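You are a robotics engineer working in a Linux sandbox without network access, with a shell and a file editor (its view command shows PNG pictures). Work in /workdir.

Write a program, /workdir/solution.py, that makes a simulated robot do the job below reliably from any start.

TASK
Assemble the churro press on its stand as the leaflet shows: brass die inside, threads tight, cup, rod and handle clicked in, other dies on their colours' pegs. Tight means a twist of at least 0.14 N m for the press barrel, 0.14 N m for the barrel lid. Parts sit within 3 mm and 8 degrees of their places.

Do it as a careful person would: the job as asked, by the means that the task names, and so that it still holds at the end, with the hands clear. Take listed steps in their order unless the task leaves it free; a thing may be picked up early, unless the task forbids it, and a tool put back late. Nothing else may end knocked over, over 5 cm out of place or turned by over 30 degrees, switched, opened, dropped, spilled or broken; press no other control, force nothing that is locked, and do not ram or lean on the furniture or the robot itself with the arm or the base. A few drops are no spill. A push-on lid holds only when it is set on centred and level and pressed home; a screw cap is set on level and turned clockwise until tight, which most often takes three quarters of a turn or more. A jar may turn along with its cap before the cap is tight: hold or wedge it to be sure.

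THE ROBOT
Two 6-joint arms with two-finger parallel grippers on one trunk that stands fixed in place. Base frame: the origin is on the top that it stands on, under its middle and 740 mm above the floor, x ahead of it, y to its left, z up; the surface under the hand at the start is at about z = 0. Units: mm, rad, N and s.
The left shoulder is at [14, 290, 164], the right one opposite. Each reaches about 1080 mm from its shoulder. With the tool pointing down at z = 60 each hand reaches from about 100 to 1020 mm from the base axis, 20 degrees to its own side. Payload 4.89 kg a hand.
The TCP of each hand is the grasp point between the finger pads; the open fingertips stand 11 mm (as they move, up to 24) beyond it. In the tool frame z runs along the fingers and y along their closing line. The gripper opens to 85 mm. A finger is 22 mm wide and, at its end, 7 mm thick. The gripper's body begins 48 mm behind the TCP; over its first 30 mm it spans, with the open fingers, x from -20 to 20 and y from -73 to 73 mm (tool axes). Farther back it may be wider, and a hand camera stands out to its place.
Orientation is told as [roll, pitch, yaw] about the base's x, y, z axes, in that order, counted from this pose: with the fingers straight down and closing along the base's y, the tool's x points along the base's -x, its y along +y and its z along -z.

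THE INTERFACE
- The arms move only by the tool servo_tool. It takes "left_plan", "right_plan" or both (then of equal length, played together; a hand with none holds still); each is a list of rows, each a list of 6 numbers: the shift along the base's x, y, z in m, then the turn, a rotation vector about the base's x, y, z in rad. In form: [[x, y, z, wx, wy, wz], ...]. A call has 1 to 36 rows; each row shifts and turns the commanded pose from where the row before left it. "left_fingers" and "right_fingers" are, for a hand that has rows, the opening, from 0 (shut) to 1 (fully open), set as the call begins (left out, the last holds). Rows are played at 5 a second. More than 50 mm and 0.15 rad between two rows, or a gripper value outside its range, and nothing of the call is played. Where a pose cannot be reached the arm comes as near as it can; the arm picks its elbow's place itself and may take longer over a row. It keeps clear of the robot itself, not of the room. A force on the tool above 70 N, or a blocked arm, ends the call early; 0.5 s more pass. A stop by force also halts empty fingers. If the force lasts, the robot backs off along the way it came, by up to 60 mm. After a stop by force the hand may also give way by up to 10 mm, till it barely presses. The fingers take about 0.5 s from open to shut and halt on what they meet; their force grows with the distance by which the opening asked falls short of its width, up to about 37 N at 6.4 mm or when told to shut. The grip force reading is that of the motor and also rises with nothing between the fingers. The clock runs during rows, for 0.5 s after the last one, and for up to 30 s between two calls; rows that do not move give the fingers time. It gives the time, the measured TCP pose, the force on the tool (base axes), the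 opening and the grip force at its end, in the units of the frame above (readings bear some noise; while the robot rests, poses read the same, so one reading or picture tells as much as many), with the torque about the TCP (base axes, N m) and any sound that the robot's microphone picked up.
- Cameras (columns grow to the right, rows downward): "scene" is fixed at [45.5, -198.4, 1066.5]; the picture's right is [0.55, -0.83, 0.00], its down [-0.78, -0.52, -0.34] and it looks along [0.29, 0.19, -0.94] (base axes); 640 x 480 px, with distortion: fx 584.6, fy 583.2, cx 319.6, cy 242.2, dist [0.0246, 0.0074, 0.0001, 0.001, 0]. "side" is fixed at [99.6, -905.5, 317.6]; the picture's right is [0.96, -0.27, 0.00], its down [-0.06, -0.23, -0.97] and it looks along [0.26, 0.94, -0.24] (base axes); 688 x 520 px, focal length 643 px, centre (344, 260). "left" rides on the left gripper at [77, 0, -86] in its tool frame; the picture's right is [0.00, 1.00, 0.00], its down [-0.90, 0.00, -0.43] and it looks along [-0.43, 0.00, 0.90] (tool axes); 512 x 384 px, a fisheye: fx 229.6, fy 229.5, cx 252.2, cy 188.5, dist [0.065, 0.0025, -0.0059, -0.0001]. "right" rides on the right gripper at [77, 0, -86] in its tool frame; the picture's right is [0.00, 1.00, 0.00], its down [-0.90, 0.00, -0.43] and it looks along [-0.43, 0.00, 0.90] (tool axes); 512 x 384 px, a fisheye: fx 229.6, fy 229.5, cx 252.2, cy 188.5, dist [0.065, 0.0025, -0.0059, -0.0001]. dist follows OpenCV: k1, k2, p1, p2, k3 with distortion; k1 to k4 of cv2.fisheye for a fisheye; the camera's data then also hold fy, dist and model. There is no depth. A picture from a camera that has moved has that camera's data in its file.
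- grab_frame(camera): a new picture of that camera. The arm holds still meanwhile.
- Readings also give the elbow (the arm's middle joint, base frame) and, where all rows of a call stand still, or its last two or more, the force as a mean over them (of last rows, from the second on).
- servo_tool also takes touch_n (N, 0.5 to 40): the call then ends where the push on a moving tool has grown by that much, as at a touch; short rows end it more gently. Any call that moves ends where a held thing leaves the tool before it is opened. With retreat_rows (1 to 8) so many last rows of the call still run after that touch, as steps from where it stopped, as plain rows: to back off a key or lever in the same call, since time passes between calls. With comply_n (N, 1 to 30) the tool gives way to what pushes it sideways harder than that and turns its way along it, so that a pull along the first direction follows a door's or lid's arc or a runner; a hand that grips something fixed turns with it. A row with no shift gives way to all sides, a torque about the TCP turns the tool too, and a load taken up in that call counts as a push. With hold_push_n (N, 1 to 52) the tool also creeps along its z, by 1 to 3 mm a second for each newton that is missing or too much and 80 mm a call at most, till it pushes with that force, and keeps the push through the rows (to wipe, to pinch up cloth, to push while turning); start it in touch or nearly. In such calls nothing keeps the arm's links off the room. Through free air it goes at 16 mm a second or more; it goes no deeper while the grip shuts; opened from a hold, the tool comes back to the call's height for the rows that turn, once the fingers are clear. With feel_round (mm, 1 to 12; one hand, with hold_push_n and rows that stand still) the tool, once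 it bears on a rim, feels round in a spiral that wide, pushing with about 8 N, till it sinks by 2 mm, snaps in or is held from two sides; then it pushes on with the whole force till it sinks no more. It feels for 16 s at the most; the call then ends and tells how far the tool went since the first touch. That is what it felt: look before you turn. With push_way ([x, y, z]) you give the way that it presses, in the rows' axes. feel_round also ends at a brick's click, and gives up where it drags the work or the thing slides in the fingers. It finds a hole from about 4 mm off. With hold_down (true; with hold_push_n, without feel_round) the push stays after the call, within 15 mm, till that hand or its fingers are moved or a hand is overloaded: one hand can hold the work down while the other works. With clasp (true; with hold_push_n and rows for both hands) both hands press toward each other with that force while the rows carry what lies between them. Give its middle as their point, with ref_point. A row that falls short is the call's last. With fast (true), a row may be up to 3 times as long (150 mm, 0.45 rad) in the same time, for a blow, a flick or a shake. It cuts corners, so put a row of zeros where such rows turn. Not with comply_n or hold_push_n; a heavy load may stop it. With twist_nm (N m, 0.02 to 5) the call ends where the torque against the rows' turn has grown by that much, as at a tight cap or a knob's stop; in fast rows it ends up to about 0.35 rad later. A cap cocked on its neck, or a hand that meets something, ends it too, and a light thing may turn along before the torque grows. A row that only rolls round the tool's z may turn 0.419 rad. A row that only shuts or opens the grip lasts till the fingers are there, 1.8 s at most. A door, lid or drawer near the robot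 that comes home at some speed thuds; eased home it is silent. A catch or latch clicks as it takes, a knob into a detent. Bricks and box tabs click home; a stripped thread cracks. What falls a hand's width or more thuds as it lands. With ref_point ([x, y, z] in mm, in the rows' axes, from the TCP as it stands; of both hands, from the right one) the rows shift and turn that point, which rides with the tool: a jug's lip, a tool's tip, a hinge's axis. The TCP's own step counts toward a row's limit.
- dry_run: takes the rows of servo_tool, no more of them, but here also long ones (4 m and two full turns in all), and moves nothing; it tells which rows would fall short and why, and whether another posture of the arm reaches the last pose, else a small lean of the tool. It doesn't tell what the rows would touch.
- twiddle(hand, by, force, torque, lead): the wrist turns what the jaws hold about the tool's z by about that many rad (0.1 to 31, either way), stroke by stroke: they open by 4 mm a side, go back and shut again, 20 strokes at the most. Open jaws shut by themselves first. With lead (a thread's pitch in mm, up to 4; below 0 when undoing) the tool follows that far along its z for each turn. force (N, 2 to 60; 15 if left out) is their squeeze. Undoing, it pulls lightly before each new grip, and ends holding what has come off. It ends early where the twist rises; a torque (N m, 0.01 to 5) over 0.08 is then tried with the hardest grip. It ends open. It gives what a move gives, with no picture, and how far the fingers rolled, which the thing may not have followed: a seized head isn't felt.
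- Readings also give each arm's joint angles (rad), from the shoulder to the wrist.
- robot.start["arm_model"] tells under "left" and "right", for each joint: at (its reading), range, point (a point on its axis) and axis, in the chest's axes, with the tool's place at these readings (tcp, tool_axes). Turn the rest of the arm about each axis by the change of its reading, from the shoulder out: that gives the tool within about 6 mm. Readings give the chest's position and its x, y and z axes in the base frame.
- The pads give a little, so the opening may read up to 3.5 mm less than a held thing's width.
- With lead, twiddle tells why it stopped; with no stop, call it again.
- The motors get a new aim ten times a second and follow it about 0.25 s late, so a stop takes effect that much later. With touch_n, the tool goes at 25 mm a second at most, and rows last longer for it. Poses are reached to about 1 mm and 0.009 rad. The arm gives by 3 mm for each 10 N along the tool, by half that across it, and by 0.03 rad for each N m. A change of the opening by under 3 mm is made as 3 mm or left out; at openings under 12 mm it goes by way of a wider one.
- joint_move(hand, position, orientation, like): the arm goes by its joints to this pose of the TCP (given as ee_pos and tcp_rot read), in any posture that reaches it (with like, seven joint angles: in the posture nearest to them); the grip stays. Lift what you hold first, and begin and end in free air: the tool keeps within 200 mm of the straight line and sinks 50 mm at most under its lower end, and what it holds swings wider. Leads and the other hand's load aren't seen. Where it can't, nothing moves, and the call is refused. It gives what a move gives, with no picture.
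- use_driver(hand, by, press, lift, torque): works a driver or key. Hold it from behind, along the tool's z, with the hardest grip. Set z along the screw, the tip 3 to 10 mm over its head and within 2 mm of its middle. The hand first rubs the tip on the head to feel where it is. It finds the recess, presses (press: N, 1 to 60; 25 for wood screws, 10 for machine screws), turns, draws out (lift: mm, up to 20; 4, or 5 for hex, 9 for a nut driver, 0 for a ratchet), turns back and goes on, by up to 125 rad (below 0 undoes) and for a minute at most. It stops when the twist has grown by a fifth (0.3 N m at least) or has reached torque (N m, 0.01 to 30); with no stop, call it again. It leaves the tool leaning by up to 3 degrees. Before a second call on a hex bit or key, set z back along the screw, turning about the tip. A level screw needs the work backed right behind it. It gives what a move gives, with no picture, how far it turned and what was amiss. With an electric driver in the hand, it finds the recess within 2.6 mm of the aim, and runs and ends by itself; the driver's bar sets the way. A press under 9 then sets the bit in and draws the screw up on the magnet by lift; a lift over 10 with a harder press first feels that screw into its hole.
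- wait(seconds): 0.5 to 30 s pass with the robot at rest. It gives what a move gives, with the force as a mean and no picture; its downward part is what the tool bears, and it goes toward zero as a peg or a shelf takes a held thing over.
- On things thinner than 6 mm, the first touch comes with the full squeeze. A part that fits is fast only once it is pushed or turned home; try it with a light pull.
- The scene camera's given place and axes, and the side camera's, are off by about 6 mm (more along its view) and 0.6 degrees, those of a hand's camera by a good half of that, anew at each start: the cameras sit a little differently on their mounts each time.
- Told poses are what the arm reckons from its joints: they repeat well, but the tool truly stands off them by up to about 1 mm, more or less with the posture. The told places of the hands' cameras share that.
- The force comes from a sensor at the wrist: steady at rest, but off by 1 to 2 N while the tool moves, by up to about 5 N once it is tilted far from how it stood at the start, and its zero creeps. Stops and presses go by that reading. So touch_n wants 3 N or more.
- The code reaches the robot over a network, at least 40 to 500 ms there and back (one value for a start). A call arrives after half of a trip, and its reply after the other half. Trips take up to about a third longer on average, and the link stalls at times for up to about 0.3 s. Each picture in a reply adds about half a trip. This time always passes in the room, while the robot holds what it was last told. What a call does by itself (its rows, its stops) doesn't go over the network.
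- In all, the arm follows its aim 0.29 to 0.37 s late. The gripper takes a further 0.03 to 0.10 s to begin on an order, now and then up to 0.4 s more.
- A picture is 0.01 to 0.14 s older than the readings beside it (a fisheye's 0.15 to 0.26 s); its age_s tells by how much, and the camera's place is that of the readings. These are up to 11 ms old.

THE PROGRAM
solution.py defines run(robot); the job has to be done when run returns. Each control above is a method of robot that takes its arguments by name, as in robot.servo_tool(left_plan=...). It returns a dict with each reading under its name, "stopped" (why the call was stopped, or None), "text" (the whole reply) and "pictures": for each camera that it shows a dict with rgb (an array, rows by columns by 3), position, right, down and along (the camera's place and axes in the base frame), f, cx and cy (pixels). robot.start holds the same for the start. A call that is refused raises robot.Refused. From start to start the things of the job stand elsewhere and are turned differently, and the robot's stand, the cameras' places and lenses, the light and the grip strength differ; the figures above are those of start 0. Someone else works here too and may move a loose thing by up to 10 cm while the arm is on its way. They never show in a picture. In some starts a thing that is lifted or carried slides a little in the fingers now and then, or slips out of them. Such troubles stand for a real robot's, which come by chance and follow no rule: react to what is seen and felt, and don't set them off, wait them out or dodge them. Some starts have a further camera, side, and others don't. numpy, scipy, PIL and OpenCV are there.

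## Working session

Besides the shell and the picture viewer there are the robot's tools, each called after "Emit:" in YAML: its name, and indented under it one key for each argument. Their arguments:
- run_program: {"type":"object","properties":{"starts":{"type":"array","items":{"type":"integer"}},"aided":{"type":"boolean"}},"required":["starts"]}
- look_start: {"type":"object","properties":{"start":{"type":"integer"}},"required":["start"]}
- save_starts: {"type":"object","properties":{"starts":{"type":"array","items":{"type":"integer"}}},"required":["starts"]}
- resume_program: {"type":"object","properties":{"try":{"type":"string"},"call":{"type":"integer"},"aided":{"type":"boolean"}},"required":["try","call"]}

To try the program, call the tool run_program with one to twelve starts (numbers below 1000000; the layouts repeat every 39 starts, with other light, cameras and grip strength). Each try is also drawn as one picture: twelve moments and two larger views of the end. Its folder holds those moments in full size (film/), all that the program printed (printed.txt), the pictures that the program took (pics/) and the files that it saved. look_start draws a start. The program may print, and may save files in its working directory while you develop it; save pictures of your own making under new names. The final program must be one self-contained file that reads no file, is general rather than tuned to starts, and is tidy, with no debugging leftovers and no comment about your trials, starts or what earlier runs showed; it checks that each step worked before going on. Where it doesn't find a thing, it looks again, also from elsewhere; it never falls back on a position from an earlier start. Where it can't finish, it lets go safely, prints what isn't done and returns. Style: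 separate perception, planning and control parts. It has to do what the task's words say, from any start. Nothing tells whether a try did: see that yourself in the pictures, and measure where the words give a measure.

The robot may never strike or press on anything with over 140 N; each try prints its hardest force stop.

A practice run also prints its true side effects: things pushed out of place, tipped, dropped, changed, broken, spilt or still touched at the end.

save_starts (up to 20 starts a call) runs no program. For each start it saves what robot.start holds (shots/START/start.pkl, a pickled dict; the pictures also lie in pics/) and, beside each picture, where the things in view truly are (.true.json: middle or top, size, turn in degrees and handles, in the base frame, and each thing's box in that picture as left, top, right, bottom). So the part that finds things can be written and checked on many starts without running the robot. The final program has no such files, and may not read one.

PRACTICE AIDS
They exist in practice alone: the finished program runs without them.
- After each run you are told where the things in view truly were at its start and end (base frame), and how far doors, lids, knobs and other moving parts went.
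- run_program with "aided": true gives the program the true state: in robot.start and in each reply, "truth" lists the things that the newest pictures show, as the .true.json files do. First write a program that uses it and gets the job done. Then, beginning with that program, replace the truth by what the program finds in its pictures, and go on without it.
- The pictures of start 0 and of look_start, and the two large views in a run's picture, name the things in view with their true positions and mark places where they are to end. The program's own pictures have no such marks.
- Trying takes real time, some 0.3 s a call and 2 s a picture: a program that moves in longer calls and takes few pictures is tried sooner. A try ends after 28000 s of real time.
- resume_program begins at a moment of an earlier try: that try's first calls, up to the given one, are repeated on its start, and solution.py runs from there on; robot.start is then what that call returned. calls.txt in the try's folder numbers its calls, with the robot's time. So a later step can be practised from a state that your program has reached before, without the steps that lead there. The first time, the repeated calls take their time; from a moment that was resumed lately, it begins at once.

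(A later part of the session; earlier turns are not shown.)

```bash
cd /workdir; cat src/f_control.py src/g_look.py
```

```text
# ============================================================================
# Control
# ============================================================================

STILL = [0.0] * 6
AXIAL_STIFFNESS, LATERAL_STIFFNESS = 3.3, 6.7   # N/mm


class Trouble(Exception):
    """A step went wrong; looking again and trying anew may mend it."""


class Link:
    """The robot's newest readings, and the sounds heard so far."""

    def __init__(self, robot):
        self.robot, self.readings, self.sounds = robot, dict(robot.start), []

    def call(self, control, **arguments):
        try:
            reply = getattr(self.robot, control)(**arguments)
        except self.robot.Refused as refusal:
            raise Trouble(f"{control} was refused: {refusal}") from refusal
        self.readings.update(reply)
        if reply.get("heard"):
            self.sounds.append(str(reply["heard"]))
        return reply

    def clicked(self, since=0):
        """Has something clicked in since then, and not come out again?"""
        heard = " ".join(self.sounds[since:])
        return max(heard.rfind("snap"), heard.rfind("click")) > heard.rfind("pop")


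def row_between(start, goal):
    return [*((goal[:3, 3] - start[:3, 3]) / 1000).tolist(), *turn_vector(goal[:3, :3] @ start[:3, :3].T).tolist()]


def rows_along(tools, pace, turn_pace=0.13):
    """Rows of servo_tool through the poses, at pace mm or turn_pace rad a row."""
    rotations = Rotation.from_matrix(tools[:, :3, :3])
    effort = np.maximum(np.linalg.norm(np.diff(tools[:, :3, 3], axis=0), axis=1) / pace,
                        (rotations[1:] * rotations[:-1].inv()).magnitude() / turn_pace)
    clock = np.append(0, np.cumsum(effort + 1e-9))
    ticks = np.linspace(0, clock[-1], int(np.ceil(clock[-1])) + 1)
    marks = pose(np.column_stack([np.interp(ticks, clock, column) for column in tools[:, :3, 3].T]),
                 Slerp(clock, rotations)(ticks).as_matrix())
    return [row_between(a, b) for a, b in zip(marks, marks[1:])]


class Arm:
    """One arm with its gripper, wrist sensor and camera."""

    def __init__(self, link, side):
        self.link, self.side = link, side
        shoulder = link.readings["arm_model"][side]["point"][0]
        self.base = np.array(link.readings["chest position"]) + shoulder @ np.array(link.readings["chest axes"])
        self.home = pose((450, np.sign(self.base[1]) * 450, 320), tool_rotation(0, 0.3))
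        self.aim, self.other = self.tool, None
        self.mount = invert(self.tool) @ told_pose(link.readings["pictures"][side])
        self.zero = np.zeros(6)
        self.held, self.grasp, self.load_views = None, None, []

    def reading(self, name):
        return np.array(self.link.readings[f"{self.side}_{name}"], float)

    @property
    def tool(self):
        return pose(self.reading("ee_pos"), Rotation.from_euler("xyz", self.reading("tcp_rot")).as_matrix() @ TOOL_DOWN)

    @property
    def opening(self):
        return float(np.clip(self.reading("grip_width"), 0, FULL_OPENING))

    @property
    def force(self):
        return self.reading("contact_force") - self.zero[:3]

    @property
    def twist(self):
        return self.reading("wrist_torque")[2] - self.zero[5]

    @property
    def roll(self):
        return float(Posture(self.base, self.aim).roll)

    @property
    def load(self):
        """The pose of the held part."""
        return self.tool @ invert(self.grasp.tool)

    def regard(self, load):
        """Takes note that the held part truly is at this pose."""
        self.grasp = Grasp(invert(load) @ self.tool, self.grasp.width)

    def holds(self, width):
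        return width - 5 < self.opening < width + 3

    def body(self, tool):
        posture = Posture(self.base, tool)
        balls = zip(posture.spheres(self.opening), posture.shoulder_spheres())
        return Spheres(*(np.concatenate(column) for column in balls)), pose()

    def travel_cost(self, tools):
        return (0.05 * np.abs(Posture(self.base, tools).roll - self.roll)
                + np.linalg.norm(tools[:, :3, 3] - self.aim[:3, 3], axis=1) / 2000)

    def play(self, rows, **options):
        """Plays the rows and tells why they were stopped, if they were."""
        for first in range(0, len(rows), 36):
            batch = rows[first:first + 36]
            stopped = self.link.call("servo_tool", **{f"{self.side}_plan": batch}, **options)["stopped"]
            if stopped or "hold_push_n" in options:
                self.aim = self.tool
            else:
                for row in batch:
                    self.aim = pose(self.aim[:3, 3] + 1000 * np.array(row[:3]), turn(row[3:]) @ self.aim[:3, :3])
            if stopped:
                return stopped
        return None

    def follow(self, tools, pace, rest=0):
        stopped = self.play(rows_along(np.concatenate([[self.aim], tools]), pace) + [STILL] * rest)
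        if stopped:
            raise Trouble(f"the {self.side} arm was stopped: {stopped}")

    def move(self, goal, pace=20, rest=0):
        self.follow([goal], pace, rest)

    def settle(self, goal, way):
        """Comes to goal along way; the last step makes up for what the arm fell short before."""
        for back in (4, 0):
            self.move(shifted(goal, -back * way), 12, rest=1)
            self.aim = self.tool

    def can_follow(self, tools):
        marks = [self.aim, *(tools[k] for k in np.unique(np.linspace(0, len(tools) - 1, 14).astype(int)))]
        rows = [row_between(a, b) for a, b in zip(marks, marks[1:])]
        try:
            return "fall short" not in self.link.call("dry_run", **{f"{self.side}_plan": rows})["text"]
        except Trouble:
            return False

    def travel(self, goal, bodies, then=()):
        """Goes to goal by a free way, if there is one and the poses in then can be reached from it."""
        load = self.grasp.load(self.held) if self.held else np.zeros((0, 3))
        bodies = [*bodies, self.other.body(self.other.tool)]
        for legs in itertools.islice(Router(self.base, self.aim, goal, self.opening, load, bodies).routes(), 4):
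            if self.can_follow(np.concatenate([*legs, [goal, *then]])):
                for leg in legs:
                    sinking = leg[-1][2, 3] < leg[0][2, 3] - 1 and leg is legs[-1]
                    self.follow(leg, 25 if self.held or sinking else 38, rest=2 * (leg is legs[-1]))
                return True
        return False

    def set_opening(self, opening):
        self.play([STILL] * 3, **{f"{self.side}_fingers": float(np.clip(opening / FULL_OPENING, 0, 1))})

    def tare(self):
        self.play([STILL] * 2)
        self.zero = np.append(self.reading("contact_force"), self.reading("wrist_torque"))

    def touch(self, goal, force=4.0, pace=2.5):
        """Creeps towards goal and tells whether something stopped the hand."""
        return bool(self.play(rows_along(np.stack([self.aim, goal]), pace) + [STILL], touch_n=force))

    def give_way(self, least=2.0, axes=(1, 1, 1)):
        """Yields along the given base axes till the hand is pushed by less than least."""
        for _ in range(4):
            force = self.force * axes
            if norm(force) < least:
                break
            along = self.aim[:3, 2] * (force @ self.aim[:3, 2])
            step = along / AXIAL_STIFFNESS + (force - along) / LATERAL_STIFFNESS
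            self.play([[*(np.clip(step * axes, -15, 15) / 1000).tolist(), 0.0, 0.0, 0.0], STILL, STILL])
        self.aim = self.tool

    def hop(self, spot):
        """Lifts the hand a little, and sets it down in the pose spot, at whatever height it touches."""
        up = shifted(self.aim, Z * 3.5)
        over = shifted(spot, Z * (up[2, 3] - spot[2, 3]))
        corners = [self.aim, up, over, *(shifted(over, -Z * 2.2 * step) for step in range(1, 5))]
        self.play([row_between(a, b) for a, b in zip(corners, corners[1:])] + [STILL], touch_n=3.0)

    def nestle(self):
        """Pushes down lightly and yields to all sides, so that a chamfer leads the held part in."""
        for _ in range(4):
            height = self.tool[2, 3]
            self.play([STILL] * 10, hold_push_n=6, push_way=[0, 0, -1], comply_n=1)
            if self.tool[2, 3] > height - 0.8:
                break

    def push_home(self, limit, travel):
        """Pushes down step by step and tells whether a click was heard."""
        sounds, start = len(self.link.sounds), self.tool[2, 3]
        for _ in range(30):
            stopped = self.play([[0.0, 0.0, -0.0012, 0.0, 0.0, 0.0], STILL, STILL])
            if self.link.clicked(sounds):
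                return True
            if stopped or self.force[2] > limit or start - self.tool[2, 3] > travel:
                break
        return False

    def twist_about(self, point, angle, pace, twist):
        """Turns about the upright through point under a light push, and tells whether the twist stopped it."""
        steps = [pose(point) @ spin(a) @ pose(-point) @ self.aim for a in np.linspace(0, angle, int(abs(angle) / pace) + 2)]
        rows = [row_between(a, b) for a, b in zip(steps, steps[1:])]
        return bool(self.play(rows, hold_push_n=4, push_way=[0, 0, -1], twist_nm=twist))

    def tighten(self, twist):
        """Turns on in small steps till the twist is reached, and tells whether it was."""
        for _ in range(30):
            if self.twist > twist:
                return True
            if self.roll < 0.03 - Posture.ROLL_LIMIT:
                break
            self.play([[0.0, 0.0, 0.0, 0.0, 0.0, -0.0105], STILL, STILL])
        return False

    def photograph(self):
        picture = self.link.call("grab_frame", camera=self.side)["pictures"][self.side]
        return View(picture, self.mount, self.tool, self.opening)


# ============================================================================
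# Looking about
# ============================================================================

UNSEEN = [(Shape(box((-100, 800), (-700, 700), (0, 145))), pose()), (Shape(box((560, 800), (-400, 400), (0, 265))), pose())]
SURVEY_POSES = (((450, 450, 320), 0.3), ((440, 170, 300), 0.15), ((270, 130, 290), 0.45), ((330, 380, 290), 0.6))
CALIBRATION_POSES = ((-1.5, 0, 190, 25), (0, -0.35, 190, -10), (0, 0, 190, 25), (1.5, 0.35, 180, 50))


class Watcher:
    """Takes the hand cameras to where they see a thing, and keeps the scene up to date."""

    def __init__(self, arms, scene):
        self.arms, self.scene = arms, scene

    def obstacles(self):
        return self.scene.obstacles() + (UNSEEN if self.scene.beyond is None else [])

    def park(self, arm):
        if norm(arm.aim[:3, 3] - arm.home[:3, 3]) > 5 and not arm.travel(arm.home, self.obstacles()):
            arm.move(shifted(arm.aim, Z * np.clip(400 - arm.aim[2, 3], 0, 80)))
            if not arm.travel(arm.home, self.obstacles()):
                raise Trouble(f"the {arm.side} arm finds no way back")

    def go(self, arm, tool, then=()):
        """Takes the arm to a pose, with the other one out of the way, and tells whether it could."""
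        self.park(arm.other)
        return arm.travel(tool, self.obstacles(), then)

    def overview(self, shift=(0, 0, 0)):
        """Views of the whole table, by arm."""
        views = {arm: [] for arm in self.arms}
        for arm in self.arms:
            self.park(arm)
            arm.set_opening(FULL_OPENING)
            for position, pitch in SURVEY_POSES:
                position = np.add(position, shift) * (1, np.sign(arm.base[1]), 1)
                if self.go(arm, pose(position, tool_rotation(0, pitch))):
                    views[arm].append(arm.photograph())
        return views

    def survey(self):
        """Finds the stand, calibrates the cameras on it, and then finds everything else."""
        scene = self.scene
        for arm in self.arms:
            arm.move(shifted(arm.aim, Z * max(340 - arm.aim[2, 3], 0)), 30)
        for shift in ((0, 0, 0), (-50, -60, 40), (60, 40, 60)):
            own = self.overview(shift)
            views = sum(own.values(), [])
            scene.stand = find_stand(views, scene)
            if scene.stand is not None:
                break
        else:
            raise Trouble("the stand is not to be seen")
        find_furnishings(views, scene)
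        find_parts(views, scene, PARTS)
        for arm in self.arms[::-1]:
            self.calibrate(arm, own[arm])
        find_furnishings(views, scene)
        find_parts(views, scene, PARTS)

    def calibrate(self, arm, views):
        centre = self.scene.stand[:3, 3]
        for yaw, pitch, height, offset in CALIBRATION_POSES:
            yaw += bearing(centre - arm.base) / 2
            for share in (1, 0.6):
                tool = pose(centre + offset * heading(share * yaw) + height * Z, tool_rotation(share * yaw, pitch))
                if stands_free(self.scene, arm, tool) and self.go(arm, tool):
                    views = [*views, arm.photograph()]
                    break
        arm.mount, stand = calibrate(views, arm.mount, self.scene.stand)
        self.scene.stand = shifted(stand, -Z * stand[2, 3])

    def close_views(self, thing, shape, frame):
        """Two views of a thing from different sides, if possible by the nearer arm."""
        views = []
        for arm in sorted(self.arms, key=lambda arm: norm(arm.base - frame[:3, 3])):
            for _ in range(2 - len(views)):
                for tool in plan_views(self.scene, arm, thing, shape, frame, views)[:5]:
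                    self.park(arm.other)
                    if arm.opening < FULL_OPENING - 3:
                        arm.set_opening(FULL_OPENING)
                    if self.go(arm, tool):
                        views.append(arm.photograph())
                        break
        return views

    def missed(self, views, middle):
        """The loose parts near middle that the views show to be gone from their places."""
        gone = []
        for part, frame in self.scene.loose.items():
            obstacles = nearby(self.scene.solids(without=part), frame[:3, 3])
            showing = [view for view in views if view.sees(apply(frame, part.core), obstacles).mean() > 0.8]
            if showing and norm(frame[:3, 3] - middle) < 160:
                if edge_agreement(showing, part.shape, frame, obstacles, grid(3, 1)).max() < 0.2:
                    gone.append(part)
        return gone

    def locate(self, part):
        """Brings the pose of a loose part up to date: by close views, and by a search where it has gone."""
        scene = self.scene
        for search in range(7):
            if part not in scene.loose:
                if search > 1:
                    scene.tumbled.add(part)
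                self.search(shift=(-25 * (search % 3), -30 * (search % 2), 10 * search))
                continue
            known = dict(scene.loose)
            middle = apply(known[part], part.shape.middle)
            views = self.close_views(part, part.shape, known[part])
            if not views:
                self.doubt(part)
                continue
            find_parts(views, scene, {part, *self.missed(views, middle)}, centre=middle, half=(170, 170))
            scene.loose = {**{other: frame for other, frame in known.items() if other is not part}, **scene.loose}
            if part not in scene.loose:
                scene.doubted[part].append(known[part][:3, 3])
            elif norm(apply(scene.loose[part], part.shape.middle) - middle) < 25:
                return
        raise Trouble("it is not to be seen")

    def doubt(self, part):
        """Forgets where a part was thought to be, so that it is searched for anew."""
        self.scene.doubted[part].append(self.scene.loose.pop(part)[:3, 3])

    def search(self, shift=(0, 0, 0)):
        """Looks over the whole table for the stand and the parts that are not mounted."""
        scene = self.scene
        views = sum(self.overview(shift).values(), [])
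        stand = find_stand(views, scene)
        if stand is not None:
            scene.stand = stand
        find_parts(views, scene, [part for part in PARTS if part not in scene.mounted])

    def confirm(self, arm, part):
        """Corrects the place of a loose part by this arm's own camera, and tells whether it is still there."""
        view, frame = arm.photograph(), self.scene.loose[part]
        obstacles = nearby(self.scene.solids(without=part), frame[:3, 3])
        fit = level_fit([view], part.shape, frame, (5, 3, 2, 1.5), obstacles, spread=(2, 2, 1e-4))
        if fit.support < 0.45 or difference(fit.pose, frame)[0] > 4:
            return False
        self.scene.loose[part] = fit.pose
        return True

    def check_hold(self, arm, view):
        """Corrects the grasp by what the camera shows of the held part."""
        arm.regard(find_held(view, arm.held, arm.load))
        if arm.held is CUP:
            self.check_foot(arm, view)

    def check_foot(self, arm, view):
        """Corrects the turn of the held cup, by this view and the earlier ones since it was gripped."""
        arm.load_views.append(view)
        arm.regard(arm.load @ spin(find_foot(arm.load_views, invert(arm.grasp.tool))))

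    def check_press(self, arm, view):
        """Corrects the stand's pose by this arm's own camera."""
        scene = self.scene
        hiding = [(arm.held.shape, arm.load)] if arm.held else []
        fit = Fit([view], scene.press(), lambda x: shifted(scene.stand @ spin(x[3]), x[:3]), (3, 3, 3, 0.02),
                  (6, 4, 2.5, 1.5, 1.5), hiding)
        stand = fit.pose if fit.support > 0.35 else find_stand([view], scene, centre=scene.stand[:3, 3], half=(240, 240))
        if stand is None:
            self.search()
            raise Trouble("the stand is not where it was")
        scene.stand = shifted(stand, -Z * stand[2, 3])

    def is_seated(self, views, part):
        """Do the views show a mounted part at its seat?"""
        frame = self.scene.stand @ pose(self.scene.mounted[part])
        obstacles = self.scene.solids(without=part)
        fit = level_fit(views, part.shape, frame, (4, 2.5, 1.5), obstacles, spread=(1.5, 1.5, 0.02 if part.oblong else 1e-4))
        colour = colour_agreement(views, apply(fit.pose, part.core), part.colour, obstacles)
        return fit.support + 0.3 * min(colour, 0.5) > 0.55 and difference(fit.pose, frame)[0] < 4
```

```bash
cd /workdir; cat src/h_job.py; cat tools/xb.sh; ls tools; cat tools/lib.py tools/fake.py tools/sub.py tools/tr.sh
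```

```text
# ============================================================================
# The job
# ============================================================================

ATTEMPTS = 9
THREAD_PITCH, LEAST_TURN, TIGHT = 3.0, 7.0, 0.32   # mm, rad, N m
# For the topmost part: the opening and the height on the part at which the fingertips can press on it.
PRESSING = {CUP: (16, 24), BRASS_DIE: (16, 14), BARREL: (40, 110), ROD: (0, 135), LID: (40, 17), HANDLE: (0, 22)}


class Assembler:
    """Takes each part in turn to its seat, and mends what goes wrong on the way."""

    def __init__(self, robot):
        self.link, self.scene = Link(robot), Scene()
        self.arms = [Arm(self.link, "left"), Arm(self.link, "right")]
        self.arms[0].other, self.arms[1].other = self.arms[::-1]
        self.watcher = Watcher(self.arms, self.scene)
        self.done, self.failed_grips, self.misses = set(), [], 0
        self.turned = {part: 0.0 for part in PARTS}

    def holder(self):
        return next((arm for arm in self.arms if arm.held), None)

    def mount(self, part):
        """Gets a part onto its seat and fastens it; tells whether that worked."""
        self.misses = 0
        for _ in range(ATTEMPTS):
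            try:
                if part not in self.scene.mounted:
                    self.set_on(self.holder() or self.fetch(part))
                if part not in self.done:
                    self.fasten(part)
                self.secure()
                return True
            except Trouble as trouble:
                print(f"{part.name}: {trouble}")
                self.note_losses()
        return part in self.done

    def note_losses(self):
        for arm in self.arms:
            if arm.held and not arm.holds(arm.grasp.width):
                fallen = arm.load
                self.scene.loose[arm.held] = shifted(fallen, Z * (20 - apply(fallen, arm.held.shape.middle)[2]))
                self.scene.tumbled.add(arm.held)
                arm.held = None

    def unmount(self, part):
        """Takes note that a part is not on its seat after all."""
        self.scene.loose[part] = self.scene.stand @ pose(self.scene.mounted.pop(part))
        self.scene.tumbled.add(part)
        self.done.discard(part)
        self.turned[part] = 0.0

    def fetch(self, part):
        """Picks a part up in a grasp that suits its seat, if need be after resting it elsewhere."""
        for _ in range(4):
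            self.watcher.locate(part)
            goal, picks = plan_fetch(self.scene, self.arms, part)
            arm = self.pick(part, goal, picks)
            if goal.is_seat:
                return arm
            self.put_down(arm, goal)
        raise Trouble("it cannot be turned the right way up")

    def has_failed(self, tool):
        return any(np.all(np.less(difference(tool, other), (15, 0.4))) for other in self.failed_grips)

    def pick(self, part, goal, picks):
        scene, tried = self.scene, []
        for arm, grasp in sorted(picks, key=lambda pick: self.has_failed(scene.loose[part] @ pick[1].tool)):
            target = scene.loose[part] @ grasp.tool
            if len(tried) > 10 or any(other is arm and difference(target, tool)[1] < 0.3 for other, tool in tried):
                continue
            tried.append((arm, target))
            if can_carry(scene, arm, part, grasp, goal):
                self.watcher.park(arm.other)
                arm.set_opening(grasp.approach_opening)
                if self.watcher.go(arm, backed(target, APPROACH), then=[target]):
                    break
        else:
            self.watcher.doubt(part)
            raise Trouble("there is no way to grip it")
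        if not self.watcher.confirm(arm, part):
            self.failed_grips.append(target)
            raise Trouble("it has moved")
        target = scene.loose[part] @ grasp.tool
        self.grip(arm, target, grasp.width, grasp.approach_opening)
        del scene.loose[part]
        off = invert(target) @ arm.tool
        arm.held = part
        arm.grasp = Grasp(grasp.tool @ pose(off[:3, 3] * (1, 0, 1), turn(turn_vector(off[:3, :3]) * Y)), grasp.width)
        arm.move(shifted(arm.aim, Z * 30), pace=6, rest=1)
        arm.load_views, view = [], arm.photograph()
        if part is CUP:
            self.watcher.check_foot(arm, view)
        return arm

    def grip(self, arm, target, width, opening):
        """Feels the way in to target and closes the fingers there."""
        arm.settle(backed(target, 35), target[:3, 2])
        arm.tare()
        if arm.touch(target, force=5, pace=3.5):
            arm.give_way()
        if difference(arm.tool, target)[0] < 3.5:
            arm.set_opening(0)
            if arm.holds(width):
                return
            arm.set_opening(opening)
        arm.move(backed(target, APPROACH))
        self.failed_grips.append(target)
        raise Trouble("the fingers did not close on it")

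    def hover(self, arm, goal_of):
        """Brings the held part right over its goal, going by what the camera shows there."""
        part = arm.held
        for _ in range(4):
            goal = goal_of()
            for frame in plan_places(self.scene, arm, arm.grasp, goal, part)[:6]:
                tool = frame @ arm.grasp.tool
                if self.watcher.go(arm, shifted(tool, Z * goal.rise), then=[tool]):
                    break
            else:
                return None
            if goal.is_seat and part.oblong:
                arm.move(arm.aim @ pose(30 * Y), pace=12, rest=2)   # it would hide its seat
            view = arm.photograph()
            self.watcher.check_hold(arm, view)
            if goal.is_seat:
                self.watcher.check_press(arm, view)
            frame = goal_of().frame @ invert(goal.frame) @ frame
            if np.all(np.less(difference(tool, frame @ arm.grasp.tool), (5, 0.05))):
                arm.settle(shifted(frame @ arm.grasp.tool, Z * (goal.rise - HOVER / 2)), -Z)
                return frame
        raise Trouble("it does not stay in place over its goal")

    def let_go(self, arm, width):
        arm.give_way(least=2.5)
        arm.held = None
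        arm.set_opening(width + 9)
        arm.move(backed(arm.aim, 12), pace=5)
        arm.move(backed(arm.aim, APPROACH - 12), rest=2)

    def put_down(self, arm, goal=None):
        """Rests the held part on a free place."""
        part = arm.held
        for goal in itertools.chain([goal] if goal else [], resting_goals(self.scene, part, arm.aim[:3, 3], spots=5)):
            frame = self.hover(arm, lambda: goal)
            if frame is not None:
                arm.tare()
                arm.touch(shifted(frame @ arm.grasp.tool, -Z * 8))
                self.scene.loose[part] = arm.load
                if frame[2, 2] < 0.5 and part is not BARREL:
                    self.scene.tumbled.add(part)
                self.let_go(arm, arm.grasp.width)
                return
        raise Trouble("there is no place to put it down")

    def set_on(self, arm):
        """Lowers the held part onto its seat, pushes it home if it snaps in, and lets go."""
        part, scene = arm.held, self.scene
        frame = self.hover(arm, lambda: seat_goal(scene, part))
        if frame is None:
            self.put_down(arm)
            raise Trouble("it has to be gripped in another way")
        above, sounds = arm.aim, len(self.link.sounds)
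        if not self.lower(arm, frame):
            arm.move(shifted(arm.aim, Z * (above[2, 3] - arm.aim[2, 3])), pace=6)
            self.misses += 1
            if self.misses % 2 == 0:
                self.put_down(arm)
            raise Trouble("it does not go onto its seat")
        if part in (ROD, HANDLE) and not self.link.clicked(sounds):
            arm.push_home(limit=40, travel=9)
        scene.mounted[part] = np.append(part.seat[:2], part.rest if part.joint == "thread" else part.seat[2])
        if part.joint in ("loose", "slide") or part.joint == "snap" and self.link.clicked(sounds):
            self.done.add(part)
        self.let_go(arm, arm.grasp.width)
        if part.joint == "loose" and not self.watcher.is_seated([arm.photograph()], part):
            if not self.watcher.is_seated(self.watcher.close_views(part, part.shape, frame), part):
                self.unmount(part)
                raise Trouble("it does not sit on its seat")

    def lower(self, arm, frame):
        """Lowers the held part till it rests at frame, feeling for the way where it catches."""
        part, centre = arm.held, frame @ arm.grasp.tool
        bottom = frame[2, 3] - (0 if part.joint == "slide" else 6)
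        across = turn(Z * bearing(centre[:3, 1]))[:, 1::-1]

        def sink():
            arm.touch(shifted(arm.aim, Z * (bottom - arm.load[2, 3])))

        def twist(angle):
            arm.twist_about(arm.load[:3, 3], angle, 0.02, 0.15)

        searches = [partial(arm.hop, shifted(centre, across @ offset)) for offset in search_pattern(30)]
        if part is CUP:
            searches[4:4] = [partial(arm.hop, centre), *(partial(twist, angle) for angle in (-0.2, 0.4, 0.55, -1.5))]
        arm.tare()
        for search in [sink, *searches]:
            height = arm.load[2, 3]
            search()
            if search is not sink and arm.load[2, 3] < height - 4:
                sink()
            if arm.load[2, 3] > min(part.caught, part.rest + 2):
                arm.nestle()
            if not arm.holds(arm.grasp.width):
                raise Trouble("it slipped out of the fingers")
            if arm.load[2, 3] < part.caught:
                return True
        return False

    def fasten(self, part):
        if part.joint == "thread":
            self.screw(part)
        elif not self.press(part):
            self.misses += 1
            if self.misses % 2 == 0:
                self.unmount(part)
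            raise Trouble("it does not click in")
        self.done.add(part)

    def secure(self):
        """Presses the cup home again if it was heard to come out."""
        if CUP in self.done and not self.link.clicked():
            self.press([part for part in PRESSING if part in self.done and part is not ROD][-1])

    def press(self, part):
        """Presses on a part with the fingertips, and tells whether something clicked in."""
        opening, height = PRESSING[part]
        top = part.seat + Z * height
        point = apply(self.scene.stand, top)
        for arm, tool in plan_pressing(self.scene, self.arms, point, opening)[:6]:
            self.watcher.park(arm.other)
            arm.set_opening(opening)
            if self.watcher.go(arm, backed(tool, 35), then=[tool]):
                break
        else:
            raise Trouble("there is no way to press it in")
        self.watcher.check_press(arm, arm.photograph())
        tool = shifted(tool, apply(self.scene.stand, top) - point)
        arm.settle(backed(tool, 14), -Z)
        arm.tare()
        sounds = len(self.link.sounds)
        arm.touch(backed(tool, -5))
        if not self.link.clicked(sounds):
            arm.push_home(limit=52, travel=6)
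        arm.move(backed(tool, APPROACH), pace=10)
        return self.link.clicked(sounds)

    def screw(self, part):
        """Turns a part that has been set on, stroke by stroke, till it is tight."""
        scene, width = self.scene, part.bands[0][0]
        for stroke, arm, tool in plan_screwing(scene, self.arms, part):
            self.watcher.park(arm.other)
            arm.set_opening(width + 14)
            if self.watcher.go(arm, backed(tool, APPROACH), then=[tool]):
                break
        else:
            raise Trouble("there is no way to turn it")
        stand = scene.stand
        self.watcher.check_press(arm, arm.photograph())
        tool = shifted(tool, scene.stand[:3, 3] - stand[:3, 3])
        self.grip(arm, tool, width, width + 14)
        for _ in range(int(28 / stroke) + 1):
            arm.give_way(least=2, axes=(1, 1, 0))
            roll = arm.roll
            tight = arm.twist_about(arm.aim[:3, 3], -stroke, 0.14, 0.2) and arm.tighten(TIGHT)
            if tight and self.turned[part] + roll - arm.roll < LEAST_TURN:
                arm.twist_about(arm.aim[:3, 3], roll - arm.roll, 0.14, 0.7)   # it is cocked on its thread
                tight = False
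            self.turned[part] += roll - arm.roll
            if tight:
                self.let_go(arm, width)
                scene.mounted[part] = part.seat
                return
            arm.give_way(least=2)
            arm.set_opening(width + 10)
            sunk = min(THREAD_PITCH * self.turned[part] / (2 * np.pi), part.rest - part.seat[2])
            start = pose(np.append(arm.aim[:2, 3], tool[2, 3] - sunk), tool[:3, :3])
            arm.follow(line(arm.base, arm.aim, start)[1:], pace=10, rest=2)
            arm.tare()
            arm.set_opening(0)
        self.let_go(arm, width)
        self.unmount(part)
        raise Trouble("its thread does not take")

    def finish(self):
        """Leaves the hands empty and clear of the work."""
        for arm in self.arms:
            try:
                if arm.held:
                    self.put_down(arm)
                self.watcher.park(arm)
            except Trouble as trouble:
                print(trouble)


def run(robot):
    job = Assembler(robot)
    try:
        job.watcher.survey()
        for part in PARTS[:-len(SPARE_DIES)]:
            if not job.mount(part):
                break
        for part in SPARE_DIES:
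            if job.holder():
                job.put_down(job.holder())
            job.mount(part)
    except Trouble as trouble:
        print(trouble)
    job.finish()
    missing = [part.name for part in PARTS if part not in job.done]
    if CUP in job.done and not job.link.clicked():
        missing.append("a click that came undone")
    print("Not done: " + ", ".join(missing) if missing else "The churro press is assembled.")
#!/bin/bash
# builds a traced program: all of src, the dev helpers, then the arguments as lines
cd /workdir; cat src/*.py tools/x_dev.py tools/x_run.py > solution.py; for l in "$@"; do echo "$l" >> solution.py; done; python3 -m py_compile solution.py
base0.py
cam.py
fake.py
lib.py
mont.py
sub.py
t1.py
t10.py
t11.py
t12.py
t13.py
t14.py
t15.py
t16.py
t17.py
t2.py
t20.py
t21.py
t22.py
t23.py
t24.py
t3.py
t4.py
t5.py
t6.py
t7.py
t8.py
t9.py
t_close.py
t_survey.py
tr.sh
truth.py
x_ctl.py
x_dev.py
x_run.py
xb.sh
import sys,glob,pickle,os
sys.path.insert(0,'/workdir/tools')
for _f in sorted(glob.glob('/workdir/src/*.py')):
    exec(compile(open(_f).read(),_f,'exec'))
from mont import mont
np.set_printoptions(precision=2,suppress=True,linewidth=200)
def overlay(view,items,zoom=3,pad=12,obstacles=()):
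    P=[visible_edges(view,s,f,obstacles,spacing=3)[1] for s,f in items]
    allp=np.vstack(P)
    if not len(allp): return np.zeros((50,50,3),np.uint8)
    lo=np.maximum(allp.min(0)-pad,0).astype(int); hi=(allp.max(0)+pad).astype(int)
    im=view.rgb[lo[1]:hi[1],lo[0]:hi[0],::-1].astype(np.uint8)
    if zoom>20: zoom=zoom/max(im.shape[:2])
    im=cv2.resize(im,None,fx=zoom,fy=zoom,interpolation=cv2.INTER_CUBIC)
    for k,p in enumerate(P):
        for q in p:
            c=((q-lo+.5)*zoom-.5)*16
            cv2.circle(im,(int(c[0]),int(c[1])),14,[(255,0,255),(0,255,0),(255,255,0)][k%3],-1,cv2.LINE_AA,4)
    return im
def exact_score(views,shape,frame,obst=()):
    tot=0;n=0
    for v in views:
        pts,px,nr=visible_edges(v,shape,frame,obst,spacing=1.5)
        if not len(px): continue
        a=nr[:,::-1]*[1,-1]
        g=sum(v.sample(px+0.6*nr+k*a)-v.sample(px-0.6*nr+k*a) for k in(-1,0,1))/3
        s=np.linalg.norm(g,axis=1); tot+=np.sqrt(s).sum(); n+=len(s)
    return tot/max(n,1)
def fit_dims(views,make,dims,frame,free,spread=(1,1,1,.02,.02,1e-4),rounds=3,span=2.0,obst=()):
    for it in range(rounds):
        f0=frame
        f=Fit(views,make(**dims),lambda x: f0@pose(x[:3],turn(x[3:])),spread,[4,2,1.5] if it==0 else [1.5,1.5],obst); frame=f.pose
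        for k in free:
            c=dims[k]+np.linspace(-1,1,17)*span/(it+1)
            s=[exact_score(views,make(**{**dims,k:v}),frame,obst) for v in c]
            dims[k]=round(float(c[int(np.argmax(ndimage.gaussian_filter1d(s,1,mode='nearest')))]),2)
    print(dims,frame[:3,3],'support',round(f.support,2))
    return make(**dims),frame
exec(open('/workdir/tools/x_dev.py').read())
def shots(run):
    S=[]; f=open(f'/workdir/runs/{run}/shots.pkl','rb')
    while True:
        try: p=pickle.load(f)
        except Exception: break
        S+=p if isinstance(p,list) else [p]
    for p in S: p['rgb']=cv2.imdecode(p['rgb'],1)
    return S
def view_of(p,mount=None): return View(p,p.get('mount',np.eye(4)) if mount is None else mount,p['tool'],p['w'])
def scene_of(p,run):
    f=sorted(glob.glob(f'/workdir/runs/{run}/state_*.pkl'))[0]
    sc=load_state(pickle.load(open(f,'rb')),Scene())
    sc.stand=p['stand']; sc.loose={BY[k]:v for k,v in p['loose'].items()}; sc.mounted={BY[k]:v for k,v in p['mounted'].items()}; sc.tumbled=set()
    return sc
def crop(v,pt,mm,size=300):
    c=v.project(np.array([pt]))[0]; r=mm*v.focal[0]/norm(v.eye-pt)
    M=np.array([[size/2/r,0,size/2-c[0]*size/2/r],[0,size/2/r,size/2-c[1]*size/2/r]])
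    return cv2.warpAffine(v.rgb[...,::-1].astype(np.uint8),M,(size,size),flags=cv2.INTER_CUBIC),M
def dots(im,M,px,col=(255,0,255)):
    for q in px@M[:,:2].T+M[:,2]: cv2.circle(im,(int(q[0]*16),int(q[1]*16)),12,col,-1,cv2.LINE_AA,4)
    return im
exec(open('/workdir/tools/lib.py').read())
class FakeLink:
    def __init__(s,start=0):
        s.readings=dict(pickle.load(open(f'/workdir/shots/{start}/start.pkl','rb'))); s.sounds=[]
class FJ: pass
def fake(run,part,start=None):
    start=int(run.split('start')[1])%39 if start is None else start
    j=FJ(); j.link=FakeLink(start if start<29 else 0); j.arms=[Arm(j.link,'left'),Arm(j.link,'right')]; j.arms[0].other,j.arms[1].other=j.arms[::-1]
    S=pickle.load(open(f'/workdir/runs/{run}/state_{part}.pkl','rb'))
    sc=load_state(S,Scene())
    for a,m,aim in zip(j.arms,S['mounts'],S['aims']): a.mount=m; a.aim=aim
    j.scene=sc; j.T=S['T']
    return j
def names(bodies): return ['table']+[{id(STAND):'stand',id(BOARD):'board',id(MAST):'mast',id(LEAFLET):'leaflet',id(LEAFLET_FACE):'face',**{id(p.shape):p.name for p in PARTS}}.get(id(s),type(s).__name__) for s,f in bodies]
def report(arm,tool,opening,bodies,load=np.zeros((0,3))):
    P=Posture(arm.base,tool[None]); g=gaps(*P.spheres(opening,load),bodies)[0]
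    return f"{np.round(tool[:3,3])} z{np.round(tool[:3,2],2)} roll {P.roll[0]:.2f} ease {P.ease[0]:.2f} "+' '.join(f'{n}:{x:.1f}' for n,x in zip(names(bodies),g) if x<29)
def sub(f,a,b):
    f='/workdir/src/'+[n for n in __import__('os').listdir('/workdir/src') if n.startswith(f)][0]
    s=open(f).read(); assert s.count(a)>=1,(f,a); open(f,'w').write(s.replace(a,b))
#!/bin/bash
# compact trace
grep -v -E "confirm True|plan_fetch seat True n [1-9]|find_held plan [^S]*$|heard|twist_about False -[345]|is_seated True|grip (left|right)" /workdir/runs/$1/trace.txt | cut -c1-${2:-170}
```

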